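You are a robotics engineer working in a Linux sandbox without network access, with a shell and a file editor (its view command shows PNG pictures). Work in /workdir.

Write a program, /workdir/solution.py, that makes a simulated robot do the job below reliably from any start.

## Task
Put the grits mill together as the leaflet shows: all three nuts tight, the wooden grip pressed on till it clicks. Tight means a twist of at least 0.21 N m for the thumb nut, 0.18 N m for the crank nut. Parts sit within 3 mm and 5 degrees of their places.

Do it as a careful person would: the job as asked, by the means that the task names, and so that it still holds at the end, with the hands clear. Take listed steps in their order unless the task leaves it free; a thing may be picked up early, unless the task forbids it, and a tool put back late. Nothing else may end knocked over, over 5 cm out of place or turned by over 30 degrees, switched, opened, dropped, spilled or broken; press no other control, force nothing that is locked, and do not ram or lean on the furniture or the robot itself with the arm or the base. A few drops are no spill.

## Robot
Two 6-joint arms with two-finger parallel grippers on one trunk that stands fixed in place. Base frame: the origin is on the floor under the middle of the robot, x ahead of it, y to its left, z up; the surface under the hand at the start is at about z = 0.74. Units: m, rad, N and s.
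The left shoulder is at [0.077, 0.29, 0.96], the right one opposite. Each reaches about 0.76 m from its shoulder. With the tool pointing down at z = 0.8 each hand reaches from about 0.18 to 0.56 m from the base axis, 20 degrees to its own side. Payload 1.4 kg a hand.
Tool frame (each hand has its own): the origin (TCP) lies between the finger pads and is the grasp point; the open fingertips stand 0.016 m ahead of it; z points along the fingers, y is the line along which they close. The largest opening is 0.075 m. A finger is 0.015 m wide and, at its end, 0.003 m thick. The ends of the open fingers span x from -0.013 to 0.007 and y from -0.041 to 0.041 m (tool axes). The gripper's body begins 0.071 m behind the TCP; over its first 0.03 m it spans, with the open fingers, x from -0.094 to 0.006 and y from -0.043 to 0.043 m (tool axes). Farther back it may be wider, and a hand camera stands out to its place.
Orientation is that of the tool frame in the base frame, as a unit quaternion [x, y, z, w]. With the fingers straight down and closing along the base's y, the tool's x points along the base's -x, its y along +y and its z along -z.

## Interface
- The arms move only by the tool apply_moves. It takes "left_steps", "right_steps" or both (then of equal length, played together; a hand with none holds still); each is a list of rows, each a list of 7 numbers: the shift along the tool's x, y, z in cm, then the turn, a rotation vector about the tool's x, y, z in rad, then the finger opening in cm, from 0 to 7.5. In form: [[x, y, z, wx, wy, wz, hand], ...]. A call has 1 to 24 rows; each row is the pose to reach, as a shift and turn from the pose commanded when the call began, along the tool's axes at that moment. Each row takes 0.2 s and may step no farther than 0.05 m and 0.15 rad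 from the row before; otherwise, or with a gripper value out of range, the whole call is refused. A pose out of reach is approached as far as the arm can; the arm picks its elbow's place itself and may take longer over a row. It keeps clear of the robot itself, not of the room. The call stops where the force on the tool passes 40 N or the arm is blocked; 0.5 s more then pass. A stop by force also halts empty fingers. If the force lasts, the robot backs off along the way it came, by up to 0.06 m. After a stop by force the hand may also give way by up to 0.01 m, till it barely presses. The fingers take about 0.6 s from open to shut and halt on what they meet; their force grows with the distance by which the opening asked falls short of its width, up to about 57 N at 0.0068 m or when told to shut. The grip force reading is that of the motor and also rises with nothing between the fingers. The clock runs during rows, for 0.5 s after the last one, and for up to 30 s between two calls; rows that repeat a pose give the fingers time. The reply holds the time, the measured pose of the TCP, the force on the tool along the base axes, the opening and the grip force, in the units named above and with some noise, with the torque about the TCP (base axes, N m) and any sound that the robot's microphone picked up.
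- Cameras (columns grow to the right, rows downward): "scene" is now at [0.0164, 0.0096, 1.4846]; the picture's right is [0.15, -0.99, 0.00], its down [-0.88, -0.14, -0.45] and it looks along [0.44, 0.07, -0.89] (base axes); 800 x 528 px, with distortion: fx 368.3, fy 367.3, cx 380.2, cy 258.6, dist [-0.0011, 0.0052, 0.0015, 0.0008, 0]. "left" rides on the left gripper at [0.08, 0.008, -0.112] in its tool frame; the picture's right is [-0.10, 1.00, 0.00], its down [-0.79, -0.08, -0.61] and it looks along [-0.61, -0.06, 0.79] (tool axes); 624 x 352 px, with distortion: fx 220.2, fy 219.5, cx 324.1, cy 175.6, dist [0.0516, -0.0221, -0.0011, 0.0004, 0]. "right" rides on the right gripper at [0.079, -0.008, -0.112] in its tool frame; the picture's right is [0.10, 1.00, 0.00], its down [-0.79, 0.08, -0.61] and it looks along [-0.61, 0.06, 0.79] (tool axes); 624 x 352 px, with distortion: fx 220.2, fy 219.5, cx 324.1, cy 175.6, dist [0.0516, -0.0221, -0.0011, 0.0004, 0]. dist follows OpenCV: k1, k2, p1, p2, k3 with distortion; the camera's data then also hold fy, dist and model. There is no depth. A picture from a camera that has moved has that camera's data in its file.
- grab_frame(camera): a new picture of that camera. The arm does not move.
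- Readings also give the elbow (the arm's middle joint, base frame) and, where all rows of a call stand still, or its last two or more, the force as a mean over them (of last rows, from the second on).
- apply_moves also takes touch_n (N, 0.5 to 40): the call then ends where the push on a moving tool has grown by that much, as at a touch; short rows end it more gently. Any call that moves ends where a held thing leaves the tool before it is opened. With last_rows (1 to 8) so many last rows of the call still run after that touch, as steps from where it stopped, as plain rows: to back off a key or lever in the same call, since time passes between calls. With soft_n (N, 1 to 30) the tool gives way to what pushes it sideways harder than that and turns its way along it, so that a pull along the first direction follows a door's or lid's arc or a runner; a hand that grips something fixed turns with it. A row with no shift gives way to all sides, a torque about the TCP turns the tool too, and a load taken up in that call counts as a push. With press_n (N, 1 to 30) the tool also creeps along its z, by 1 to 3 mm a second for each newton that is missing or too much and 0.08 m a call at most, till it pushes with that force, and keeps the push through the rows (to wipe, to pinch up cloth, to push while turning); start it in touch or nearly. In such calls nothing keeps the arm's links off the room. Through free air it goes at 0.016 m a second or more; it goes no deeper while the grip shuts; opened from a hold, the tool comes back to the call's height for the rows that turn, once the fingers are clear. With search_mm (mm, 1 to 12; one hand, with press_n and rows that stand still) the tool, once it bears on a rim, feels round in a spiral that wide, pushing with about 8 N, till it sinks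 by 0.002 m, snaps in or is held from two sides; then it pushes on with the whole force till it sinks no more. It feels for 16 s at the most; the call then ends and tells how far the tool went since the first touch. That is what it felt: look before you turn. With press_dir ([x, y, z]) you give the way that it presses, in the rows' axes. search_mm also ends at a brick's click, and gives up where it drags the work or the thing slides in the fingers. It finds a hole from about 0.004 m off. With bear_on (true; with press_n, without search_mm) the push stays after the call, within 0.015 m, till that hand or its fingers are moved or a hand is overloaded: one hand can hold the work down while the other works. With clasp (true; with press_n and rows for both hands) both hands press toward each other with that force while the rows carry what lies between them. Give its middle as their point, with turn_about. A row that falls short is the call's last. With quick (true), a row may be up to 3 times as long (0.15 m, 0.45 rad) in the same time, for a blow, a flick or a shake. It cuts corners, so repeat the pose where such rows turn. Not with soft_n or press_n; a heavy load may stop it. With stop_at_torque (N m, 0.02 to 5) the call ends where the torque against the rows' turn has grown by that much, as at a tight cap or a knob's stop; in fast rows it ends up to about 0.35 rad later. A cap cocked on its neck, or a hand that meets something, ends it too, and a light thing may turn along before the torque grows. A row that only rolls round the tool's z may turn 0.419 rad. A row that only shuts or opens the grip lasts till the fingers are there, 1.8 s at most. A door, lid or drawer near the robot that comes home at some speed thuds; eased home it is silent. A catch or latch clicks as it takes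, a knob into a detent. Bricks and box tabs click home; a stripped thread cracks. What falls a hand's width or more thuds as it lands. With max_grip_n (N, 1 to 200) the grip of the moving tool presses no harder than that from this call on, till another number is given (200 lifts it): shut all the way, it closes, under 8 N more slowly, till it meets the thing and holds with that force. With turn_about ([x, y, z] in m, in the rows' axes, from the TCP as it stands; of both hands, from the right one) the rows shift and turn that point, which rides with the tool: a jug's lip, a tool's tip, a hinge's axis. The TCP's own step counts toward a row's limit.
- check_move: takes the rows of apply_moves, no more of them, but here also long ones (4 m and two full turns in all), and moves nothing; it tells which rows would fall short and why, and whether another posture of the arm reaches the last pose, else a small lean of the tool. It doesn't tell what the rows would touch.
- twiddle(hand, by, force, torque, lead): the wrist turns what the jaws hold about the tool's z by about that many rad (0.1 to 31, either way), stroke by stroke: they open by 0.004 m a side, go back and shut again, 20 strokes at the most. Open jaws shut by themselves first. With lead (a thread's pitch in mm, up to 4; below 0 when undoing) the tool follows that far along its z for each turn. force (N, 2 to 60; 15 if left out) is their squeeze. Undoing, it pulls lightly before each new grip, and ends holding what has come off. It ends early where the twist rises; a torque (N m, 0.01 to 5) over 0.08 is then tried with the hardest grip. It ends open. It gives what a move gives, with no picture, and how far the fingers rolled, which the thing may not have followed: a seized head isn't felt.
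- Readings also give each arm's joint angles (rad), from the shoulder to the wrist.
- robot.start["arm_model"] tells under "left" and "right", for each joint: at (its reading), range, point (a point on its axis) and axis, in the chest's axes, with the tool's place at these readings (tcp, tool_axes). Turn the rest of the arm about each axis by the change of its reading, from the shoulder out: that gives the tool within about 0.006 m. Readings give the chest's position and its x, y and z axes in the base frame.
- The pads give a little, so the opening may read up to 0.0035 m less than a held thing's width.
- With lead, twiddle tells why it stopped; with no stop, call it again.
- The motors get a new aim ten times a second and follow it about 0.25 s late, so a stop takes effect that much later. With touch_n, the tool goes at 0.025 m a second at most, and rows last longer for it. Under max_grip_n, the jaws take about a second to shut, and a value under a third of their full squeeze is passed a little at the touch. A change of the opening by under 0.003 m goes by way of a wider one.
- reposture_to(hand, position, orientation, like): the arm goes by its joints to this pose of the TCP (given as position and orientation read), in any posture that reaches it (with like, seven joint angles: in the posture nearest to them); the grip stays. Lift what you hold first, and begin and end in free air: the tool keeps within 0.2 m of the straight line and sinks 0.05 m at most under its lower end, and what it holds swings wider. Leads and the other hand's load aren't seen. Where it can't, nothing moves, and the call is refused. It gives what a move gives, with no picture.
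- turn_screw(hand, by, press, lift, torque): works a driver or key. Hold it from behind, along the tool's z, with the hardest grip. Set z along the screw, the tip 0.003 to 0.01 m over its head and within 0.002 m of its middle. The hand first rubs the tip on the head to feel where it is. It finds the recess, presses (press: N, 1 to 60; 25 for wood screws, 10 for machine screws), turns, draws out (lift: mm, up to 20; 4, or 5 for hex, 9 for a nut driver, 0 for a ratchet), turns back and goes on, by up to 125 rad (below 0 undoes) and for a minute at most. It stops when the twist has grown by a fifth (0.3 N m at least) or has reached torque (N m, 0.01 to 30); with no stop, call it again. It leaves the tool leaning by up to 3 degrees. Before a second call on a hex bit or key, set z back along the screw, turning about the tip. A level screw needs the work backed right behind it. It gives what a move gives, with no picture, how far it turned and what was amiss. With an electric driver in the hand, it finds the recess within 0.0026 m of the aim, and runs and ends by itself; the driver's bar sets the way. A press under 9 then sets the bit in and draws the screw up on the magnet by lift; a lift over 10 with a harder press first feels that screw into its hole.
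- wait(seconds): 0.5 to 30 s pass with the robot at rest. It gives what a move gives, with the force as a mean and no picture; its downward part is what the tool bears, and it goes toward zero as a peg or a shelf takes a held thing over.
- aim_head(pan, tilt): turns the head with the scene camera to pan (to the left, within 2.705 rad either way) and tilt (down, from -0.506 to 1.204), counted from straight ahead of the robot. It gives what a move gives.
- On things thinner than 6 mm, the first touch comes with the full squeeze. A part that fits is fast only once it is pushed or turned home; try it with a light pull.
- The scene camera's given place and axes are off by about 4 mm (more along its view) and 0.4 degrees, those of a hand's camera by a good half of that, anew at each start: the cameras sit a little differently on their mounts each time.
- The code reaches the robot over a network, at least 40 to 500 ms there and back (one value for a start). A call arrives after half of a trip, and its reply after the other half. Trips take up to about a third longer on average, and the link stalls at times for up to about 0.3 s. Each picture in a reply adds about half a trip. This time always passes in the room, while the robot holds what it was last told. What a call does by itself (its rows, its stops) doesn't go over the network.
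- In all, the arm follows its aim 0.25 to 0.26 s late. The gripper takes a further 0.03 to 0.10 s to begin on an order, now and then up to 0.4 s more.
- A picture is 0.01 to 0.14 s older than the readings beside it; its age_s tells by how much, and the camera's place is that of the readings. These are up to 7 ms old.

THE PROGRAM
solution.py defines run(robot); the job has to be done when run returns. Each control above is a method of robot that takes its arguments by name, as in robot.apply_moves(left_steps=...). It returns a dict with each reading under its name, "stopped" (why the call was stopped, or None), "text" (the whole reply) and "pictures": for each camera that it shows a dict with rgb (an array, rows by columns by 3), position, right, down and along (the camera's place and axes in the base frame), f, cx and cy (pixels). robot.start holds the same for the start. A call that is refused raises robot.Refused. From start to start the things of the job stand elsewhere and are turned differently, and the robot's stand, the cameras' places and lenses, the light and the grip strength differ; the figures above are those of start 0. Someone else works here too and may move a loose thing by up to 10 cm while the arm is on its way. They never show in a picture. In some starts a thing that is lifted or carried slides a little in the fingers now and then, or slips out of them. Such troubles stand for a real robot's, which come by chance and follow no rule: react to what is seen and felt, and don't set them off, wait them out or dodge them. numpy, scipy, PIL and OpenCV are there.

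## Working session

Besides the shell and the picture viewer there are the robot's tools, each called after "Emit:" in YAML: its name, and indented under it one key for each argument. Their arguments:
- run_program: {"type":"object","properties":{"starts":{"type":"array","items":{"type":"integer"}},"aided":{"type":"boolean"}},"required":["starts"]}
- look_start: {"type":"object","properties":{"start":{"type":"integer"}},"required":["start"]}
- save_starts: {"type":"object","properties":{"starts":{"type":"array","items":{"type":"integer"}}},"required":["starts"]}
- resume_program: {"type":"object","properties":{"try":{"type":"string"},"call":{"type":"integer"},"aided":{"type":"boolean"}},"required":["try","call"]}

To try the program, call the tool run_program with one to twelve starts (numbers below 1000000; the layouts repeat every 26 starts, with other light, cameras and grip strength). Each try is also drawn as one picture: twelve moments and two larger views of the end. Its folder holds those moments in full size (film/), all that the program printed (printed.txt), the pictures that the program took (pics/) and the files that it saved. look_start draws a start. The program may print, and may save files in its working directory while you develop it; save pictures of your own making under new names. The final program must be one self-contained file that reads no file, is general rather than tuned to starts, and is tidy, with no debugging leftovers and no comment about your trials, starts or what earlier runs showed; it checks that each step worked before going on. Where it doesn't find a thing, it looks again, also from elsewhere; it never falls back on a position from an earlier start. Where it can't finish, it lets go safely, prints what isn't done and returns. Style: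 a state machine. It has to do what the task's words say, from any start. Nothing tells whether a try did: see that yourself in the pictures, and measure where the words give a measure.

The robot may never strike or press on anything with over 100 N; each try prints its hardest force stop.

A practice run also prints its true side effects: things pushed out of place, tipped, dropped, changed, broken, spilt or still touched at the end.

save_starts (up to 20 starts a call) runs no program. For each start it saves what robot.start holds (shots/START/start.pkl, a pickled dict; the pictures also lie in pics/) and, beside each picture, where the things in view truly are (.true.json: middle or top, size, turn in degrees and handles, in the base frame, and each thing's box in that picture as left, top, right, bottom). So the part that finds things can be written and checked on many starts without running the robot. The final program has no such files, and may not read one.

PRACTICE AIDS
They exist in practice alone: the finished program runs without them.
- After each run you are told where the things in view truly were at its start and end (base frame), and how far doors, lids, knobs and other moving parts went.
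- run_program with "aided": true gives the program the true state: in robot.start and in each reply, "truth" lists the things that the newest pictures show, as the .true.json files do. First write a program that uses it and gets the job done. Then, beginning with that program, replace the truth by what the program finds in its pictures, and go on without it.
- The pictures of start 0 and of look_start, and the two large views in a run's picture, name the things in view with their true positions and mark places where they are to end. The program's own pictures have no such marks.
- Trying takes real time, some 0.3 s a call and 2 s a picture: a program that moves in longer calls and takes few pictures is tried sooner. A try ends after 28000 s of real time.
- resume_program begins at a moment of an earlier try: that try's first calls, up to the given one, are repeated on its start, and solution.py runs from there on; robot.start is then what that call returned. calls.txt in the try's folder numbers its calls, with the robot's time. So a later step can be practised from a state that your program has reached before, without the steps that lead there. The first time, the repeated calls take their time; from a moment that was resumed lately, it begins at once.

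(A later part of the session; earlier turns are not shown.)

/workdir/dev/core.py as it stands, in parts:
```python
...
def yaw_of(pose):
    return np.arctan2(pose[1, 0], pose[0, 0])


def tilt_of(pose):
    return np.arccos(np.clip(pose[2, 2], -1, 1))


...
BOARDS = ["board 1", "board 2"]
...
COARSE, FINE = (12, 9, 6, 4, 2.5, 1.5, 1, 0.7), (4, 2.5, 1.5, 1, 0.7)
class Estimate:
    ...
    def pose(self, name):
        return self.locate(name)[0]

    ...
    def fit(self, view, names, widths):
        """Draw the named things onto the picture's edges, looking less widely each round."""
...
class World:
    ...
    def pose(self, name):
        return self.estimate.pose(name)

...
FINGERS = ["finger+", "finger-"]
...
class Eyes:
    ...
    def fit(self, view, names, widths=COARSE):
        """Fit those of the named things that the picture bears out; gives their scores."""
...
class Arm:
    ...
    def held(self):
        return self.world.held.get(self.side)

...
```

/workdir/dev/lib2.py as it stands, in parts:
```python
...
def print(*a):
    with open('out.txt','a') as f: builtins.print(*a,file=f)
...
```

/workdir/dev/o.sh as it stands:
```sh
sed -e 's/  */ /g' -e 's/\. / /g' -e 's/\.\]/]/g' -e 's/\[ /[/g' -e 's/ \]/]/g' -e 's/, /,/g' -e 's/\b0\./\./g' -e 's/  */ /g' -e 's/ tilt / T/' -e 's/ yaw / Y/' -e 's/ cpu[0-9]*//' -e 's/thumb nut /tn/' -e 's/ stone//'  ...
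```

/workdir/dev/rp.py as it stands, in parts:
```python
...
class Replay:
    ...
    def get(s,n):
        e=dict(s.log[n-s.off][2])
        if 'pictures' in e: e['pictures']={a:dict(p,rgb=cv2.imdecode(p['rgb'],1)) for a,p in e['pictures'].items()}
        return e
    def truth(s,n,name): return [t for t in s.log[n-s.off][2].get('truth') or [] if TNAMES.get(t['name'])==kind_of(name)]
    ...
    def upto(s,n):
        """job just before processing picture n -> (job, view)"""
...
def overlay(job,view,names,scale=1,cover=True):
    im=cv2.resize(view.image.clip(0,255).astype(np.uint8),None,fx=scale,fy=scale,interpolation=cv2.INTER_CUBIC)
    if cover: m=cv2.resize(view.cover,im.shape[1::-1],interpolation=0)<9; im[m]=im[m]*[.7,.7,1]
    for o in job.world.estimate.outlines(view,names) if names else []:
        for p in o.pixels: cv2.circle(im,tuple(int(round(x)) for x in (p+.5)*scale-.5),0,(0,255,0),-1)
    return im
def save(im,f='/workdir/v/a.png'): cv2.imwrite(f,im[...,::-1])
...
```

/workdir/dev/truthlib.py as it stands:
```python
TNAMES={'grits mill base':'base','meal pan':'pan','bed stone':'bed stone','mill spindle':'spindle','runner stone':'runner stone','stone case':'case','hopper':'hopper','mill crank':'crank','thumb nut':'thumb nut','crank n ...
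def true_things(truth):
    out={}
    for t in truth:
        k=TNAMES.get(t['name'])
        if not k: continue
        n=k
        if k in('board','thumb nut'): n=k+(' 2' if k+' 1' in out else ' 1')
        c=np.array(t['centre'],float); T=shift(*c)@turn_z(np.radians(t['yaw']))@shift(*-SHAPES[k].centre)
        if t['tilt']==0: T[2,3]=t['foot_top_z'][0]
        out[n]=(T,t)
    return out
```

Emit:
run_program:
  starts: [27,56,32,37,64,68,72,54,57,61,67,60]
  aided: true

```text
start 27: the program ran to its end; ended at 1618 s after 785 calls; force stops 0; side effects: none; picture: runs/019_start27/film.png
truly, at the start (base frame, m): grits mill base middle [0.472, -0.068, 0.789], turned 162.0 degrees; meal pan middle [0.48, 0.333, 0.761], turned -118.0 degrees; bed stone middle [0.428, 0.117, 0.757], turned 15.0 degrees; mill spindle middle [0.431, 0.211, 0.821], turned -95.0 degrees; runner stone middle [0.243, 0.192, 0.769], turned 171.0 degrees; stone case middle [0.509, -0.35, 0.779], turned 0.0 degrees; hopper middle [0.343, -0.391, 0.777], turned 34.0 degrees; mill crank middle [0.262, -0.095, 0.754], turned -20.0 degrees; thumb nut middle [0.354, -0.292, 0.757], turned -33.0 degrees; thumb nut middle [0.228, -0.368, 0.747], turned 150.0 degrees; crank nut middle [0.341, -0.485, 0.748], turned -23.0 degrees; crank grip middle [0.325, -0.162, 0.76], turned -176.0 degrees; white board middle [0.395, -0.305, 0.745], turned -90.0 degrees; white board middle [0.369, 0.298, 0.76], turned -95.0 degrees
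truly, at the end (base frame, m): grits mill base middle [0.386, -0.07, 0.789], turned 159.0 degrees; meal pan middle [0.386, -0.07, 0.765], turned -167.0 degrees; mill spindle middle [0.386, -0.068, 0.832], turned -46.0 degrees; runner stone middle [0.386, -0.069, 0.813], turned -110.0 degrees; stone case middle [0.386, -0.07, 0.809], turned -22.0 degrees; hopper middle [0.386, -0.07, 0.853], turned 103.0 degrees; mill crank middle [0.392, -0.027, 0.898], turned 81.0 degrees; thumb nut middle [0.313, -0.041, 0.835], turned 35.0 degrees; thumb nut middle [0.458, -0.098, 0.835], turned -84.0 degrees; crank nut middle [0.385, -0.067, 0.904], turned 154.0 degrees; crank grip middle [0.399, 0.017, 0.914], turned 177.0 degrees; white board middle [0.369, 0.298, 0.76], turned -95.0 degrees; white board middle [0.395, -0.305, 0.745], turned -90.0 degrees
t1618 The mill is together.

start 56: the program ran to its end; ended at 2050 s after 843 calls; force stops 0; side effects: none; picture: runs/019_start56/film.png
truly, at the start (base frame, m): grits mill base middle [0.46, 0.167, 0.789], turned 3.0 degrees; meal pan middle [0.585, 0.45, 0.761], turned -53.0 degrees; bed stone middle [0.377, 0.574, 0.764], turned -103.0 degrees; mill spindle middle [0.494, 0.331, 0.821], turned -98.0 degrees; runner stone middle [0.4, 0.43, 0.769], turned -151.0 degrees; stone case middle [0.586, -0.203, 0.779], turned -78.0 degrees; hopper middle [0.412, -0.076, 0.777], turned -100.0 degrees; mill crank middle [0.448, -0.239, 0.764], turned -117.0 degrees; thumb nut middle [0.323, 0.081, 0.747], turned -83.0 degrees; thumb nut middle [0.37, 0.013, 0.747], turned -158.0 degrees; crank nut middle [0.374, -0.369, 0.748], turned 115.0 degrees; crank grip middle [0.308, -0.355, 0.752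], turned -19.0 degrees; white board middle [0.435, 0.42, 0.76], turned -98.0 degrees; white board middle [0.449, -0.198, 0.745], turned -90.0 degrees
truly, at the end (base frame, m): grits mill base middle [0.377, 0.081, 0.789], turned 3.0 degrees; meal pan middle [0.377, 0.081, 0.765], turned -123.0 degrees; mill spindle middle [0.376, 0.081, 0.832], turned -167.0 degrees; runner stone middle [0.376, 0.081, 0.813], turned 130.0 degrees; stone case middle [0.376, 0.08, 0.809], turned 3.0 degrees; hopper middle [0.377, 0.08, 0.853], turned -127.0 degrees; mill crank middle [0.336, 0.067, 0.898], turned -161.0 degrees; thumb nut middle [0.299, 0.077, 0.835], turned -69.0 degrees; thumb nut middle [0.454, 0.086, 0.835], turned 142.0 degrees; crank nut middle [0.374, 0.08, 0.904], turned 171.0 degrees; crank grip middle [0.294, 0.052, 0.914], turned 88.0 degrees; white board middle [0.435, 0.42, 0.76], turned -98.0 degrees
t2050 case: the right arm stopped: stopped in row 7 (right hand): the held t | thumb nut 1: the fingers do not have it | The mill is together.

start 32: the program ran to its end; ended at 2226 s after 1094 calls; force stops 0; side effects: none; picture: runs/019_start32/film.png
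truly, at the start (base frame, m): grits mill base middle [0.398, 0.07, 0.789], turned -130.0 degrees; meal pan middle [0.532, 0.441, 0.76], turned -60.0 degrees; bed stone middle [0.292, 0.496, 0.767], turned -173.0 degrees; mill spindle middle [0.444, 0.298, 0.821], turned -90.0 degrees; runner stone middle [0.292, 0.317, 0.769], turned -90.0 degrees; stone case middle [0.447, -0.201, 0.779], turned 85.0 degrees; hopper middle [0.21, -0.098, 0.767], turned -103.0 degrees; mill crank middle [0.275, -0.44, 0.754], turned 122.0 degrees; thumb nut middle [0.342, -0.089, 0.747], turned 11.0 degrees; thumb nut middle [0.297, -0.261, 0.757], turned 177.0 degrees; crank nut middle [0.273, -0.361, 0.758], turned 163.0 degrees; crank grip middle [0.406, -0.402, 0.752], turned 176.0 degrees; white board middle [0.345, -0.255, 0.745], turned -90.0 degrees; white board middle [0.375, 0.378, 0.76], turned -90.0 degrees
truly, at the end (base frame, m): grits mill base middle [0.42, 0.051, 0.789], turned -151.0 degrees; meal pan middle [0.42, 0.051, 0.765], turned -87.0 degrees; mill spindle middle [0.418, 0.051, 0.832], turned -171.0 degrees; runner stone middle [0.419, 0.051, 0.813], turned 128.0 degrees; stone case middle [0.42, 0.05, 0.809], turned 29.0 degrees; hopper middle [0.42, 0.051, 0.853], turned -56.0 degrees; mill crank middle [0.377, 0.039, 0.898], turned -164.0 degrees; thumb nut middle [0.352, 0.013, 0.835], turned 4.0 degrees; thumb nut middle [0.489, 0.089, 0.835], turned -178.0 degrees; crank nut middle [0.416, 0.05, 0.904], turned -98.0 degrees; crank grip middle [0.334, 0.027, 0.913], turned -79.0 degrees; white board middle [0.375, 0.378, 0.76], turned -90.0 degrees; white board middle [0.345, -0.255, 0.745], turned -90.0 degrees
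t2226 case: the base is not where it was | thumb nut 1: it does not go on | thumb nut 1: it does not go on | thumb nut 1: the base is not where it was | thumb nut 2: it is not where it was | Not seen in place: crank

start 37: the program ran to its end; ended at 1697 s after 704 calls; force stops 0; side effects: none; picture: runs/019_start37/film.png
truly, at the start (base frame, m): grits mill base middle [0.399, 0.052, 0.789], turned -85.0 degrees; meal pan middle [0.507, 0.36, 0.761], turned -68.0 degrees; bed stone middle [0.359, 0.47, 0.765], turned -9.0 degrees; mill spindle middle [0.449, 0.249, 0.821], turned -92.0 degrees; runner stone middle [0.224, 0.245, 0.769], turned -41.0 degrees; stone case middle [0.442, -0.305, 0.779], turned -85.0 degrees; hopper middle [0.23, -0.001, 0.767], turned 117.0 degrees; mill crank middle [0.374, -0.123, 0.763], turned -60.0 degrees; thumb nut middle [0.203, 0.131, 0.747], turned 108.0 degrees; thumb nut middle [0.521, -0.112, 0.747], turned 160.0 degrees; crank nut middle [0.168, -0.373, 0.748], turned -90.0 degrees; crank grip middle [0.228, -0.287, 0.77], turned -113.0 degrees; white board middle [0.381, 0.331, 0.76], turned -92.0 degrees; white board middle [0.345, -0.255, 0.745], turned -90.0 degrees; leaflet middle [0.684, 0.037, 0.873], turned -97.0 degrees
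truly, at the end (base frame, m): grits mill base middle [0.381, 0.065, 0.789], turned -85.0 degrees; meal pan middle [0.381, 0.065, 0.765], turned -131.0 degrees; bed stone middle [0.381, 0.064, 0.791], turned -146.0 degrees; mill spindle middle [0.382, 0.064, 0.832], turned -130.0 degrees; runner stone middle [0.382, 0.064, 0.813], turned 52.0 degrees; stone case middle [0.381, 0.065, 0.809], turned -85.0 degrees; hopper middle [0.381, 0.065, 0.853], turned 168.0 degrees; mill crank middle [0.425, 0.057, 0.894], turned -10.0 degrees; thumb nut middle [0.387, -0.013, 0.835], turned 90.0 degrees; thumb nut middle [0.374, 0.142, 0.835], turned 144.0 degrees; crank nut middle [0.168, -0.373, 0.748], turned -90.0 degrees; crank grip middle [0.228, -0.287, 0.77], turned -113.0 degrees; white board middle [0.345, -0.255, 0.745], turned -90.0 degrees; white board middle [0.381, 0.331, 0.76], turned -92.0 degrees
t1696 pan: the fingers do not have it | crank nut: it is nowhere to be seen | crank nut: no grasp brings the crank nut on | crank nut: no grasp brings the crank nut on | crank nut: no grasp brings the crank nut on | debug stop

start 64: the program ran to its end; ended at 1542 s after 738 calls; force stops 0; side effects: none; picture: runs/019_start64/film.png
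truly, at the start (base frame, m): grits mill base middle [0.408, -0.045, 0.789], turned 178.0 degrees; meal pan middle [0.652, 0.285, 0.758], turned 96.0 degrees; bed stone middle [0.37, 0.429, 0.764], turned 169.0 degrees; mill spindle middle [0.54, 0.189, 0.821], turned -95.0 degrees; runner stone middle [0.339, 0.211, 0.769], turned -98.0 degrees; stone case middle [0.614, -0.395, 0.779], turned 82.0 degrees; hopper middle [0.588, -0.034, 0.767], turned -28.0 degrees; mill crank middle [0.421, -0.182, 0.754], turned -174.0 degrees; thumb nut middle [0.329, -0.236, 0.754], turned 86.0 degrees; thumb nut middle [0.393, -0.531, 0.747], turned 153.0 degrees; crank nut middle [0.338, -0.494, 0.748], turned 138.0 degrees; crank grip middle [0.457, -0.364, 0.77], turned 102.0 degrees; white board middle [0.498, -0.364, 0.745], turned -94.0 degrees; white board middle [0.477, 0.275, 0.76], turned -95.0 degrees
truly, at the end (base frame, m): grits mill base middle [0.409, -0.045, 0.789], turned 178.0 degrees; meal pan middle [0.409, -0.045, 0.765], turned 36.0 degrees; mill spindle middle [0.407, -0.044, 0.832], turned 123.0 degrees; runner stone middle [0.407, -0.044, 0.813], turned 122.0 degrees; stone case middle [0.409, -0.045, 0.809], turned 178.0 degrees; hopper middle [0.409, -0.045, 0.853], turned -34.0 degrees; mill crank middle [0.38, -0.01, 0.898], turned 129.0 degrees; thumb nut middle [0.331, -0.043, 0.835], turned -161.0 degrees; thumb nut middle [0.486, -0.047, 0.835], turned -118.0 degrees; crank nut middle [0.405, -0.042, 0.904], turned 166.0 degrees; crank grip middle [0.352, 0.024, 0.913], turned 172.0 degrees; white board middle [0.498, -0.364, 0.745], turned -94.0 degrees; white board middle [0.477, 0.275, 0.76], turned -95.0 degrees
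t1542 crank nut: the right arm does not reach that far | crank nut: the right arm does not reach that far | The mill is together.

start 68: the program ran to its end; ended at 1704 s after 843 calls; force stops 0; side effects: none; picture: runs/019_start68/film.png
truly, at the start (base frame, m): grits mill base middle [0.494, -0.062, 0.789], turned 57.0 degrees; meal pan middle [0.488, 0.349, 0.761], turned 21.0 degrees; bed stone middle [0.313, 0.383, 0.767], turned 74.0 degrees; mill spindle middle [0.45, 0.173, 0.821], turned -97.0 degrees; runner stone middle [0.232, 0.043, 0.759], turned 57.0 degrees; stone case middle [0.507, -0.448, 0.779], turned 57.0 degrees; hopper middle [0.29, -0.154, 0.767], turned 45.0 degrees; mill crank middle [0.251, -0.364, 0.764], turned 129.0 degrees; thumb nut middle [0.372, -0.495, 0.747], turned 42.0 degrees; thumb nut middle [0.293, -0.502, 0.747], turned -157.0 degrees; crank nut middle [0.199, -0.466, 0.748], turned 7.0 degrees; crank grip middle [0.368, -0.349, 0.77], turned -47.0 degrees; white board middle [0.395, -0.355, 0.745], turned -90.0 degrees; white board middle [0.39, 0.261, 0.76], turned -97.0 degrees
truly, at the end (base frame, m): grits mill base middle [0.388, -0.067, 0.789], turned 54.0 degrees; meal pan middle [0.388, -0.068, 0.765], turned -75.0 degrees; mill spindle middle [0.386, -0.068, 0.832], turned -133.0 degrees; runner stone middle [0.387, -0.068, 0.813], turned -12.0 degrees; stone case middle [0.388, -0.067, 0.809], turned 55.0 degrees; hopper middle [0.388, -0.067, 0.853], turned 21.0 degrees; mill crank middle [0.356, -0.099, 0.894], turned -133.0 degrees; thumb nut middle [0.343, -0.131, 0.835], turned 180.0 degrees; thumb nut middle [0.433, -0.004, 0.835], turned -85.0 degrees; crank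 nut middle [0.385, -0.069, 0.91], turned -114.0 degrees; crank grip middle [0.368, -0.349, 0.77], turned -47.0 degrees; white board middle [0.395, -0.355, 0.745], turned -90.0 degrees; white board middle [0.39, 0.261, 0.76], turned -97.0 degrees
t1704 pan: the left arm stopped: stopped in row 8 (left hand): the held thin | case: the right arm stopped: stopped in row 8 (right hand): the held t | crank nut: the right arm stopped: stopped in row 12 (right hand): the  | crank nut: it does not go on | crank nut: the left arm stopped: stopped in row 10 (left hand): the he | crank nut: no grasp brings the crank nut on | debug stop

start 72: the program ran to its end; ended at 1747 s after 776 calls; force stops 0; side effects: none; picture: runs/019_start72/film.png
truly, at the start (base frame, m): grits mill base middle [0.388, 0.129, 0.789], turned 83.0 degrees; meal pan middle [0.466, 0.522, 0.761], turned 2.0 degrees; bed stone middle [0.302, 0.552, 0.765], turned -77.0 degrees; mill spindle middle [0.447, 0.323, 0.821], turned -95.0 degrees; runner stone middle [0.246, 0.354, 0.769], turned 114.0 degrees; stone case middle [0.49, -0.259, 0.779], turned 33.0 degrees; hopper middle [0.291, -0.359, 0.771], turned 45.0 degrees; mill crank middle [0.247, 0.029, 0.754], turned 86.0 degrees; thumb nut middle [0.404, -0.137, 0.757], turned -115.0 degrees; thumb nut middle [0.275, -0.182, 0.75], turned 67.0 degrees; crank nut middle [0.336, -0.078, 0.758], turned -16.0 degrees; crank grip middle [0.205, -0.095, 0.76], turned 121.0 degrees; white board middle [0.436, -0.183, 0.745], turned -85.0 degrees; white board middle [0.384, 0.409, 0.76], turned -95.0 degrees; leaflet middle [0.759, 0.109, 0.873], turned -93.0 degrees
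truly, at the end (base frame, m): grits mill base middle [0.368, 0.095, 0.789], turned 84.0 degrees; meal pan middle [0.368, 0.095, 0.765], turned -98.0 degrees; bed stone middle [0.368, 0.095, 0.791], turned -158.0 degrees; mill spindle middle [0.368, 0.094, 0.832], turned -42.0 degrees; runner stone middle [0.368, 0.094, 0.813], turned 78.0 degrees; stone case middle [0.368, 0.095, 0.809], turned 83.0 degrees; hopper middle [0.368, 0.096, 0.853], turned -148.0 degrees; mill crank middle [0.364, 0.052, 0.899], turned -96.0 degrees; thumb nut middle [0.376, 0.173, 0.835], turned -144.0 degrees; thumb nut middle [0.359, 0.017, 0.835], turned -177.0 degrees; crank nut middle [0.369, 0.092, 0.904], turned 96.0 degrees; crank grip middle [0.36, 0.008, 0.914], turned -88.0 degrees; white board middle [0.384, 0.409, 0.76], turned -95.0 degrees; white board middle [0.436, -0.183, 0.745], turned -85.0 degrees
t1747 runner stone: the left arm stopped: out of reach | thumb nut 2: the left arm stopped: out of reach | thumb nut 2: the left arm stopped: out of reach | crank nut: the left arm does not reach that far | The mill is together.

start 54: the program ran to its end; ended at 1634 s after 775 calls; force stops 0; side effects: none; picture: runs/019_start54/film.png
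truly, at the start (base frame, m): grits mill base middle [0.486, -0.007, 0.789], turned 108.0 degrees; meal pan middle [0.462, 0.404, 0.761], turned 22.0 degrees; bed stone middle [0.24, 0.364, 0.765], turned -48.0 degrees; mill spindle middle [0.499, 0.245, 0.821], turned -79.0 degrees; runner stone middle [0.265, 0.218, 0.767], turned 69.0 degrees; stone case middle [0.558, -0.353, 0.778], turned -23.0 degrees; hopper middle [0.277, -0.048, 0.767], turned -104.0 degrees; mill crank middle [0.29, -0.163, 0.764], turned -31.0 degrees; thumb nut middle [0.202, -0.384, 0.747], turned 45.0 degrees; thumb nut middle [0.278, -0.355, 0.757], turned -29.0 degrees; crank nut middle [0.368, -0.375, 0.758], turned 127.0 degrees; crank grip middle [0.494, -0.223, 0.77], turned 157.0 degrees; white board middle [0.405, -0.287, 0.745], turned -94.0 degrees; white board middle [0.416, 0.311, 0.76], turned -79.0 degrees; leaflet middle [0.724, -0.041, 0.873], turned -87.0 degrees
truly, at the end (base frame, m): grits mill base middle [0.356, 0.042, 0.789], turned 107.0 degrees; meal pan middle [0.355, 0.042, 0.765], turned -37.0 degrees; mill spindle middle [0.354, 0.041, 0.832], turned -140.0 degrees; runner stone middle [0.354, 0.041, 0.813], turned 39.0 degrees; stone case middle [0.356, 0.043, 0.809], turned 107.0 degrees; hopper middle [0.356, 0.043, 0.853], turned -110.0 degrees; mill crank middle [0.324, 0.01, 0.898], turned -134.0 degrees; thumb nut middle [0.379, -0.032, 0.835], turned -99.0 degrees; thumb nut middle [0.332, 0.116, 0.835], turned 93.0 degrees; crank nut middle [0.353, 0.039, 0.904], turned 172.0 degrees; crank grip middle [0.294, -0.022, 0.913], turned -172.0 degrees; white board middle [0.406, -0.287, 0.745], turned -94.0 degrees; white board middle [0.416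, 0.311, 0.76], turned -79.0 degrees
t1634 The mill is together.

start 57: the program ran to its end; ended at 1842 s after 883 calls; force stops 0; side effects: none; picture: runs/019_start57/film.png
truly, at the start (base frame, m): grits mill base middle [0.492, -0.003, 0.789], turned 180.0 degrees; meal pan middle [0.547, 0.444, 0.761], turned 161.0 degrees; bed stone middle [0.295, 0.37, 0.767], turned -125.0 degrees; mill spindle middle [0.54, 0.282, 0.821], turned -71.0 degrees; runner stone middle [0.41, 0.23, 0.769], turned 162.0 degrees; stone case middle [0.568, -0.297, 0.779], turned 96.0 degrees; hopper middle [0.315, -0.076, 0.767], turned 137.0 degrees; mill crank middle [0.494, -0.122, 0.762], turned 16.0 degrees; thumb nut middle [0.258, -0.248, 0.747], turned 4.0 degrees; thumb nut middle [0.319, -0.19, 0.757], turned 14.0 degrees; crank nut middle [0.321, -0.434, 0.748], turned 114.0 degrees; crank grip middle [0.303, -0.28, 0.77], turned 159.0 degrees; white board middle [0.448, 0.335, 0.76], turned -71.0 degrees; white board middle [0.445, -0.255, 0.745], turned -90.0 degrees
truly, at the end (base frame, m): grits mill base middle [0.368, 0.061, 0.789], turned 179.0 degrees; meal pan middle [0.369, 0.062, 0.765], turned 116.0 degrees; bed stone middle [0.368, 0.061, 0.791], turned 119.0 degrees; mill spindle middle [0.369, 0.06, 0.832], turned 134.0 degrees; runner stone middle [0.369, 0.06, 0.813], turned 13.0 degrees; stone case middle [0.369, 0.062, 0.809], turned 179.0 degrees; hopper middle [0.369, 0.061, 0.853], turned 129.0 degrees; mill crank middle [0.363, 0.018, 0.898], turned -99.0 degrees; thumb nut middle [0.446, 0.06, 0.835], turned 1.0 degrees; thumb nut middle [0.29, 0.062, 0.835], turned 68.0 degrees; crank nut middle [0.369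, 0.057, 0.904], turned 82.0 degrees; crank grip middle [0.356, -0.026, 0.913], turned 150.0 degrees; white board middle [0.448, 0.335, 0.76], turned -71.0 degrees; white board middle [0.445, -0.255, 0.745], turned -90.0 degrees
t1842 bed stone: the left arm stopped: stopped in row 7 (left hand): the hel | crank nut: the fingers do not have it | crank nut: the right arm does not reach that far | crank nut: the right arm does not reach that far | The mill is together.

start 61: the program ran to its end; ended at 1724 s after 776 calls; force stops 0; side effects: none; picture: runs/019_start61/film.png
truly, at the start (base frame, m): grits mill base middle [0.574, 0.024, 0.789], turned -117.0 degrees; meal pan middle [0.561, 0.426, 0.761], turned -82.0 degrees; bed stone middle [0.383, 0.403, 0.767], turned -173.0 degrees; mill spindle middle [0.571, 0.263, 0.821], turned -86.0 degrees; runner stone middle [0.466, 0.24, 0.769], turned -145.0 degrees; stone case middle [0.62, -0.239, 0.779], turned -115.0 degrees; hopper middle [0.369, 0.081, 0.767], turned -164.0 degrees; mill crank middle [0.494, -0.41, 0.76], turned 138.0 degrees; thumb nut middle [0.464, -0.269, 0.757], turned 24.0 degrees; thumb nut middle [0.403, -0.274, 0.757], turned -95.0 degrees; crank nut middle [0.404, -0.068, 0.748], turned -7.0 degrees; crank grip middle [0.413, -0.397, 0.76], turned -128.0 degrees; white board middle [0.495, -0.255, 0.745], turned -90.0 degrees; white board middle [0.496, 0.339, 0.76], turned -86.0 degrees
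truly, at the end (base frame, m): grits mill base middle [0.402, 0.06, 0.789], turned -117.0 degrees; meal pan middle [0.401, 0.059, 0.765], turned -154.0 degrees; mill spindle middle [0.402, 0.06, 0.832], turned -53.0 degrees; runner stone middle [0.402, 0.06, 0.813], turned -118.0 degrees; stone case middle [0.402, 0.06, 0.809], turned -117.0 degrees; hopper middle [0.401, 0.06, 0.853], turned -161.0 degrees; mill crank middle [0.386, 0.021, 0.895], turned -112.0 degrees; thumb nut middle [0.366, -0.01, 0.835], turned 84.0 degrees; thumb nut middle [0.438, 0.129, 0.835], turned -54.0 degrees; crank nut middle [0.402, 0.06, 0.91], turned -11.0 degrees; crank grip middle [0.413, -0.397, 0.76], turned -128.0 degrees; white board middle [0.495, -0.255, 0.745], turned -90.0 degrees; white board middle [0.496, 0.339, 0.76], turned -86.0 degrees
t1724 base: the right arm stopped: stopped in row 8 (right hand): the arm wa | crank nut: the fingers do not have it | crank nut: the fingers do not have it | crank nut: the fingers do not have it | crank nut: the fingers do not have it | crank nut: the fingers do not have it | debug stop

start 67: the program ran to its end; ended at 1469 s after 711 calls; force stops 0; side effects: none; picture: runs/019_start67/film.png
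truly, at the start (base frame, m): grits mill base middle [0.399, 0.16, 0.789], turned 172.0 degrees; meal pan middle [0.588, 0.474, 0.761], turned -76.0 degrees; bed stone middle [0.386, 0.522, 0.767], turned -164.0 degrees; mill spindle middle [0.563, 0.372, 0.821], turned -79.0 degrees; runner stone middle [0.628, 0.297, 0.764], turned 63.0 degrees; stone case middle [0.586, -0.146, 0.779], turned 106.0 degrees; hopper middle [0.427, -0.316, 0.767], turned 4.0 degrees; mill crank middle [0.632, 0.124, 0.754], turned 33.0 degrees; thumb nut middle [0.434, -0.011, 0.749], turned -73.0 degrees; thumb nut middle [0.307, -0.18, 0.751], turned -124.0 degrees; crank nut middle [0.573, 0.051, 0.748], turned -156.0 degrees; crank grip middle [0.375, -0.138, 0.77], turned -175.0 degrees; white board middle [0.479, 0.437, 0.76], turned -79.0 degrees; white board middle [0.464, -0.145, 0.745], turned -85.0 degrees
truly, at the end (base frame, m): grits mill base middle [0.398, 0.117, 0.789], turned 173.0 degrees; meal pan middle [0.399, 0.117, 0.765], turned -155.0 degrees; mill spindle middle [0.399, 0.115, 0.832], turned 126.0 degrees; runner stone middle [0.399, 0.116, 0.813], turned -54.0 degrees; stone case middle [0.398, 0.118, 0.809], turned 173.0 degrees; hopper middle [0.397, 0.118, 0.853], turned 78.0 degrees; mill crank middle [0.387, 0.075, 0.898], turned -107.0 degrees; thumb nut middle [0.321, 0.127, 0.835], turned -114.0 degrees; thumb nut middle [0.476, 0.107, 0.835], turned -42.0 degrees; crank nut middle [0.399, 0.113, 0.904], turned 59.0 degrees; crank grip middle [0.374, 0.032, 0.913], turned -161.0 degrees; white board middle [0.479, 0.437, 0.76], turned -79.0 degrees
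t1469 hopper: the right arm stopped: stopped in row 7 (right hand): the held | The mill is together.

start 60: the program ran to its end; ended at 1852 s after 739 calls; force stops 0; side effects: none; picture: runs/019_start60/film.png
truly, at the start (base frame, m): grits mill base middle [0.6, 0.067, 0.789], turned -69.0 degrees; meal pan middle [0.637, 0.446, 0.76], turned -140.0 degrees; bed stone middle [0.448, 0.429, 0.767], turned 145.0 degrees; mill spindle middle [0.546, 0.288, 0.821], turned -96.0 degrees; runner stone middle [0.389, 0.29, 0.769], turned 119.0 degrees; stone case middle [0.68, -0.305, 0.775], turned 13.0 degrees; hopper middle [0.4, 0.049, 0.767], turned 11.0 degrees; mill crank middle [0.384, -0.204, 0.764], turned -7.0 degrees; thumb nut middle [0.519, -0.189, 0.757], turned 54.0 degrees; thumb nut middle [0.338, -0.341, 0.752], turned -40.0 degrees; crank nut middle [0.517, -0.118, 0.758], turned 68.0 degrees; crank grip middle [0.368, -0.049, 0.76], turned -94.0 degrees; white board middle [0.484, 0.374, 0.76], turned -96.0 degrees; white board middle [0.509, -0.237, 0.745], turned -98.0 degrees
truly, at the end (base frame, m): grits mill base middle [0.415, 0.064, 0.789], turned -64.0 degrees; meal pan middle [0.415, 0.064, 0.765], turned -177.0 degrees; mill spindle middle [0.416, 0.064, 0.832], turned 62.0 degrees; runner stone middle [0.416, 0.064, 0.813], turned -53.0 degrees; stone case middle [0.415, 0.065, 0.809], turned 115.0 degrees; hopper middle [0.416, 0.064, 0.853], turned 5.0 degrees; mill crank middle [0.396, 0.026, 0.895], turned -118.0 degrees; thumb nut middle [0.381, 0.134, 0.835], turned 93.0 degrees; thumb nut middle [0.449, -0.006, 0.835], turned 105.0 degrees; crank nut middle [0.416, 0.063, 0.91], turned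 -93.0 degrees; crank grip middle [0.486, -0.281, 0.77], turned -124.0 degrees; white board middle [0.509, -0.237, 0.745], turned -98.0 degrees; white board middle [0.484, 0.374, 0.76], turned -96.0 degrees
t1851 base: the left arm stopped: stopped in row 4 (left hand): the held thi | crank nut: the fingers do not have it | crank nut: the right arm does not reach that far | crank nut: the fingers do not have it | crank nut: the fingers do not have it | crank nut: the fingers do not have it | debug stop
```

```bash
cd /workdir/dev; cat /tmp/fake_all.txt | cut -c1-260; ./o.sh 019_start61 200 | awk '/FIND crank nut/{c++} c>=2' | head -75
```

```text
0 796s 356c 96p cpu51 panL beeL speL rueL12 caeR24 th1R12 ~l th2R12 ~l horR12 crkR crtL48 ~l H0.8/0.0 ~l grpR OK
2 925s 419c 122p cpu63 horR>(10s) DRAGr12:15cm[0.35 0.04] panL beeL48 speL rueR36 caeR36 th1R84>(10s) th1R12 ~l th2R ~r horR12 crkR12 crtR12 ~l0/-2.6 H0.8/0.0 ~l0/-2.6 grpR OK
3 859s 386c 107p cpu96 horR>(15s) DRAGl0:16cm[0.37 0.08] panL beeL speL rueL12 caeR24 th1L48 ~l th2R12 ~r(6s) horR24(4s) crkR12(3s) crtR24 ~l H0.8/0.0(10s) ~l(3s) grpR OK
5 897s 407c 117p cpu147 horR>(16s) DRAGr12:14cm[0.37 0.07] panL beeL speL rueL12 caeR24(7s) th1R ~r(5s) th2L24(5s) ~l horR24(10s) crkR12(5s) crtR12(4s) ~l(4s) H1.0/-3.1(14s) ~l0/-3.1 ~l H1.0/0.0(7s) ~l grpR(3s) OK
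7 862s 386c 103p cpu176 crtL>(40s) DRAGl12:17cm[0.37 0.07] panL(4s) beeL12(4s) speL12(5s) rueL12 caeR48 th1R12(5s) ~l(3s) th2R ~l(4s) horR12(8s) crkR crtL ~l H0.8/0.0(9s) ~l0/-2.6 grpR OK
8 945s 420c 111p cpu177 horR>(41s) grpL>(49s) DRAGl36:20cm[0.4  0.06] panL48 beeL speL12(3s) rueL12 caeR72 th1R12 ~r th2R24 ~l0/-2.6 horR24 crkR12 crtR24 ~l H1.0/-3.1(4s) ~l0/-3.1 ~l H1.0/0.0(5s) ~l0/-2.6 grpL12 OK
9 897s 403c 111p cpu102 horR>(17s) crtR>(17s) DRAGl36:17cm[0.4  0.05] panL beeL speL12 rueL12 caeR36 th1R12 ~r th2R36 ~l0/-2.6 horR24 crkR12 crtR24 ~l H0.8/0.0(7s) ~l0/-2.6 grpR OK
10 953s 430c 125p cpu79 panL24 beeL24 speL rueL12 caeR36(3s) th1L12 ~l th2L60>(24s) th2R24 ~l horR24 crkL12 crtR48 ~l H1.0/-1.8(4s) ~l0/-1.8 ~l H1.0/0.0 ~l grpR12 OK
13 823s 371c 101p cpu64 horR>(24s) DRAGl0:9cm[0.4  0.07] panL36 beeL speL24 rueL12 caeR48 th1L ~l th2R24 ~l horR24 crkR12 crtR24 ~l H0.8/0.0(5s) ~l0/-2.6 grpR OK
14 796s 358c 104p cpu48 panL24 beeL60 speL24 rueL12 caeR24 th1R ~l th2L ~l horR24 crkR12 crtR24 ~l H0.8/0.0 ~l0/-2.6 grpR OK
17 800s 361c 99p cpu55 DRAGl0:7cm[0.35 0.09] panL beeL24 speL rueL12 caeR24 th1R12 ~l th2R12 ~l horL36 crkR12 crtR12 ~l H0.8/0.0(4s) ~l grpR OK
18 900s 407c 119p cpu77 horR>(19s) DRAGl12:14cm[0.37 0.07] panL beeL speL rueL12 caeR24 th1R12 ~l th2R36 ~l horR12 crkR12 crtR12 ~l H0.8/0.0(4s) ~l0/-2.6 grpR OK
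19 820s 368c 103p cpu64 DRAGl24:17cm[0.37 0.06] panL beeL36 speL rueL12 caeR24 th1R12 ~l th2R ~r horR12 crkR crtR12 ~l H0.8/0.0(5s) ~l0/-2.6 grpR OK
21 879s 391c 111p cpu66 DRAGr0:6cm[0.35 0.04] panL beeL12 speL rueR72 caeR12 th1R36 ~r th2R24 ~l horR24 crkR12 crtL ~l H1.0/-3.1 ~l0/-3.1 ~l H1.0/0.0 ~l grpR12 OK
22 928s 407c 105p cpu76 horR>(13s) DRAGl0:11cm[0.38 0.07] panL beeL speL rueR36 caeR24 th1L ~r0/-2.6 th2R12 ~l horR24 crkR12 crtL48 ~l H1.0/-3.1 ~l0/-3.1 ~l H1.0/0.0 ~l grpR OK
23 825s 372c 107p cpu47 DRAGl0:10cm[0.37 0.08] panL beeL speL(4s) rueL12 caeR24 th1R12 ~l th2R36 ~l horR24 crkR12 crtR24 ~l H0.8/0.0 ~l grpR OK
24 870s 396c 114p cpu54 DRAGl0:7cm[0.32 0.11] panL beeL speL rueL12 caeR24 th1R24 ~l0/-1.9 th2R12 ~l horL crkR24>(5s) crkR12 crtL ~l H0.8/0.0 ~l grpR OK
25 954s 432c 135p cpu71 horR>(14s) DRAGl12:15cm[0.37 0.06] panL beeL speL rueR36 caeR24 th1L12 ~l th2R24 ~r horR12 crkR12 crtR24 ~l H0.8/0.0 ~l0/-2.6 grpR OK
#663 t1460 FIND crank nut
 look 667 r bae72 e[1 -0 -1] T0/0 Y15/-52
 rec 667 r crank nut True e[3 -0 0] T0/0 Y-0/-52
#667 t1468 PICK crank nut
 plan right .24 True [40.5 6.1 89.6]
 look 669 r crt88 bae69 e[4 -0 -0] T0/0 Y-0/-52
 hold crank nut 25.0 58.2 [-2.2 -.7 -.9 -.9 -1.1 5.1] e[4 -1 -0] T0/0 Y-0/-52
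#673 t1483 INSERT crank nut
 look 675 r crt88 bae83 est[-.7 3.2 185] true[-.5 3.1 184] T2/1 Y78/12
 mill est[-.7 3.2 185] true[-.5 3.1 184] T2/1 Y78/12
 lower .168 est[.5 2.4 169.1] true[-.5 5.4 168] T1/1 Y78/12
 look 678 r crk43 crt82 bae82 est[-.3 4.8 168.3] true[-0 4.5 168] T1/1 Y79/12
 mill est[-.3 4.8 168.3] true[-0 4.5 168] T1/1 Y79/12
 land .163 [0 0] est[.6 2.8 161.6] true[-.5 3.1 162] T2/1 Y79/12
 look 683 r rue44 crk41 crt81 bae81 est[-2.2 3.7 163.1] true[-1.8 3.6 162] T2/2 Y78/11
 mill est[-2.2 3.7 163.1] true[-1.8 3.6 162] T2/2 Y78/11
 passed True est[-2.2 3.7 163.1] true[-1.8 3.6 162] T2/2 Y78/11
 turn 684 -1.05 False Mz .04 F [-2.7 -1 .4] w .025 est[1.2 3.2 163.2] true[-.5 3.1 162] T1/1 Y18/-48 -156.0
#684 t1505 LET_GO crank nut
 released est[-1 3.5 163.2] true[-.5 3.1 162] T1/1 Y18/-49
#687 t1510 CHECK crank nut
 look 688 r crt68 bae79 crk35 spe34 rue34 bee9 est[-1.5 4 163.4] true[-.5 3.1 162] T2/1 Y18/-49
#688 t1510 HOLD_CRANK crank nut
 stroke left .0 -2.4
 crank_hold right 1.04 .79
 stroke right .24 .79
 look 690 r crk44 crt69 bae76 est[-1.4 3.7 163.3] true[-.5 3.1 162] T2/1 Y18/-49
 hold crank 11.1 57.7 [.6 -1.4 .6 6.8 -1.3 -.7] est[-29.3 27.7 146.9] true[-31.1 27.9 141] T9/9 Y-157/-154
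 released est[-1.4 3.7 163.3] true[0 -0 162] T2/0 Y18/-11
 look 698 r crt62 bae80 est[.4 1 162.1] true[0 0 162] T2/0 Y18/-11
#698 t1532 HOLD_CRANK crank nut
 stroke left .0 -2.4
 crank_hold right 1.04 .0
 look 701 r crk39 crt79 est[.3 .2 162.3] true[0 -0 162] T1/0 Y18/-11
>>> crank nut: the fingers do not have it
#704 t1549 RECOVER crank nut
 released est[.3 .2 162.3] true[0 -0 162] T1/0 Y18/-11
#706 t1552 CHOOSE crank nut
#709 t1559 CHECK crank nut
 look 713 l crt78 bae69 crk24 est[-0 -.1 162.9] true[0 0 162] T0/0 Y18/-11
#713 t1568 HOLD_CRANK crank nut
 stroke left .2 -2.4
 crank_hold right 1.04 .0
 look 719 r crk42 crt87 est[-.1 -.2 162.7] true[0 -0 162] T0/0 Y18/-11
>>> crank nut: the fingers do not have it
#722 t1594 RECOVER crank nut
 released est[-.1 -.2 162.7] true[0 -0 162] T0/0 Y18/-11
#724 t1597 CHOOSE crank nut
#727 t1604 CHECK crank nut
 look 731 l crt81 bae69 crk24 est[0 -.2 162.9] true[0 -0 162] T0/0 Y18/-11
#731 t1612 HOLD_CRANK crank nut
 stroke left .2 -2.4
 crank_hold right .84 .0
 look 737 r crt88 bae74 est[0 -.1 162.7] true[0 0 162] T1/0 Y18/-11
>>> crank nut: the fingers do not have it
#740 t1637 RECOVER crank nut
 released est[0 -.1 162.7] true[0 0 162] T1/0 Y18/-11
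#742 t1641 CHOOSE crank nut
#745 t1647 CHECK crank nut
 look 749 l crt80 bae68 crk26 est[.2 0 163.1] true[0 0 162] T0/0 Y18/-11
#749 t1656 HOLD_CRANK crank nut
 stroke left .2 -2.4
 crank_hold right .84 .0
 look 755 r crt88 bae75 est[.1 -.2 162.7] true[0 -0 162] T1/0 Y18/-11
>>> crank nut: the fingers do not have it
#758 t1680 RECOVER crank nut
 released est[.1 -.2 162.7] true[0 -0 162] T1/0 Y18/-11
#760 t1684 CHOOSE crank nut
#763 t1691 CHECK crank nut
 look 767 l crt80 bae69 crk26 est[-0 .1 163.2] true[0 -0 162] T0/0 Y18/-11
#767 t1699 HOLD_CRANK crank nut
 stroke left .2 -2.4
 crank_hold right .84 .0
 look 773 r crt89 bae75 est[-.1 -.3 162.7] true[0 0 162] T1/0 Y18/-11
>>> crank nut: the fingers do not have it
```

```bash
cd /workdir/dev; cat > show.py <<'E'
"""show.py RUN names n1 n2 ...: pictures after look_at_mill-like fit with overlay"""
from rp import *
run=sys.argv[1]; names=[n for n in sys.argv[2].split(',') if n]; r=Replay(run); ims=[]; core.print=lambda *a:None
for n in map(int,sys.argv[3:]):
    j,v=r.upto(n)
    if 'scene' not in v.camera:
        al=[x for x in j.world.things if x in [*BOARDS,*j.world.mill,*j.world.held.values()]]+FINGERS
        sc=j.eyes.fit(v,al,COARSE[2:])
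        print(n,{k:(round(sc.get(k) or -1,2),round(np.degrees(yaw_of(j.world.pose(k)))),round(np.degrees(tilt_of(j.world.pose(k)))),[(t['yaw'],t['tilt']) for t in r.truth(n,k)]) for k in names})
    ims.append(cv2.resize(overlay(j,v,names),(624,352)))
if len(ims)%2 and len(ims)>1: ims.append(ims[0]*0)
save(np.vstack([np.hstack(ims[i:i+2]) for i in range(0,len(ims),2)]))
E
python show.py 019_start61 crank 690 698 701 713
```

```text
690 {'crank': (np.float64(0.44), -157, 9, [(-156.0, 8)])}
698 {'crank': (np.float64(0.47), -115, 8, [(-113.0, 8)])}
701 {'crank': (np.float64(0.39), -113, 6, [(-113.0, 8)])}
713 {'crank': (np.float64(0.24), -113, 6, [(-113.0, 8)])}
```

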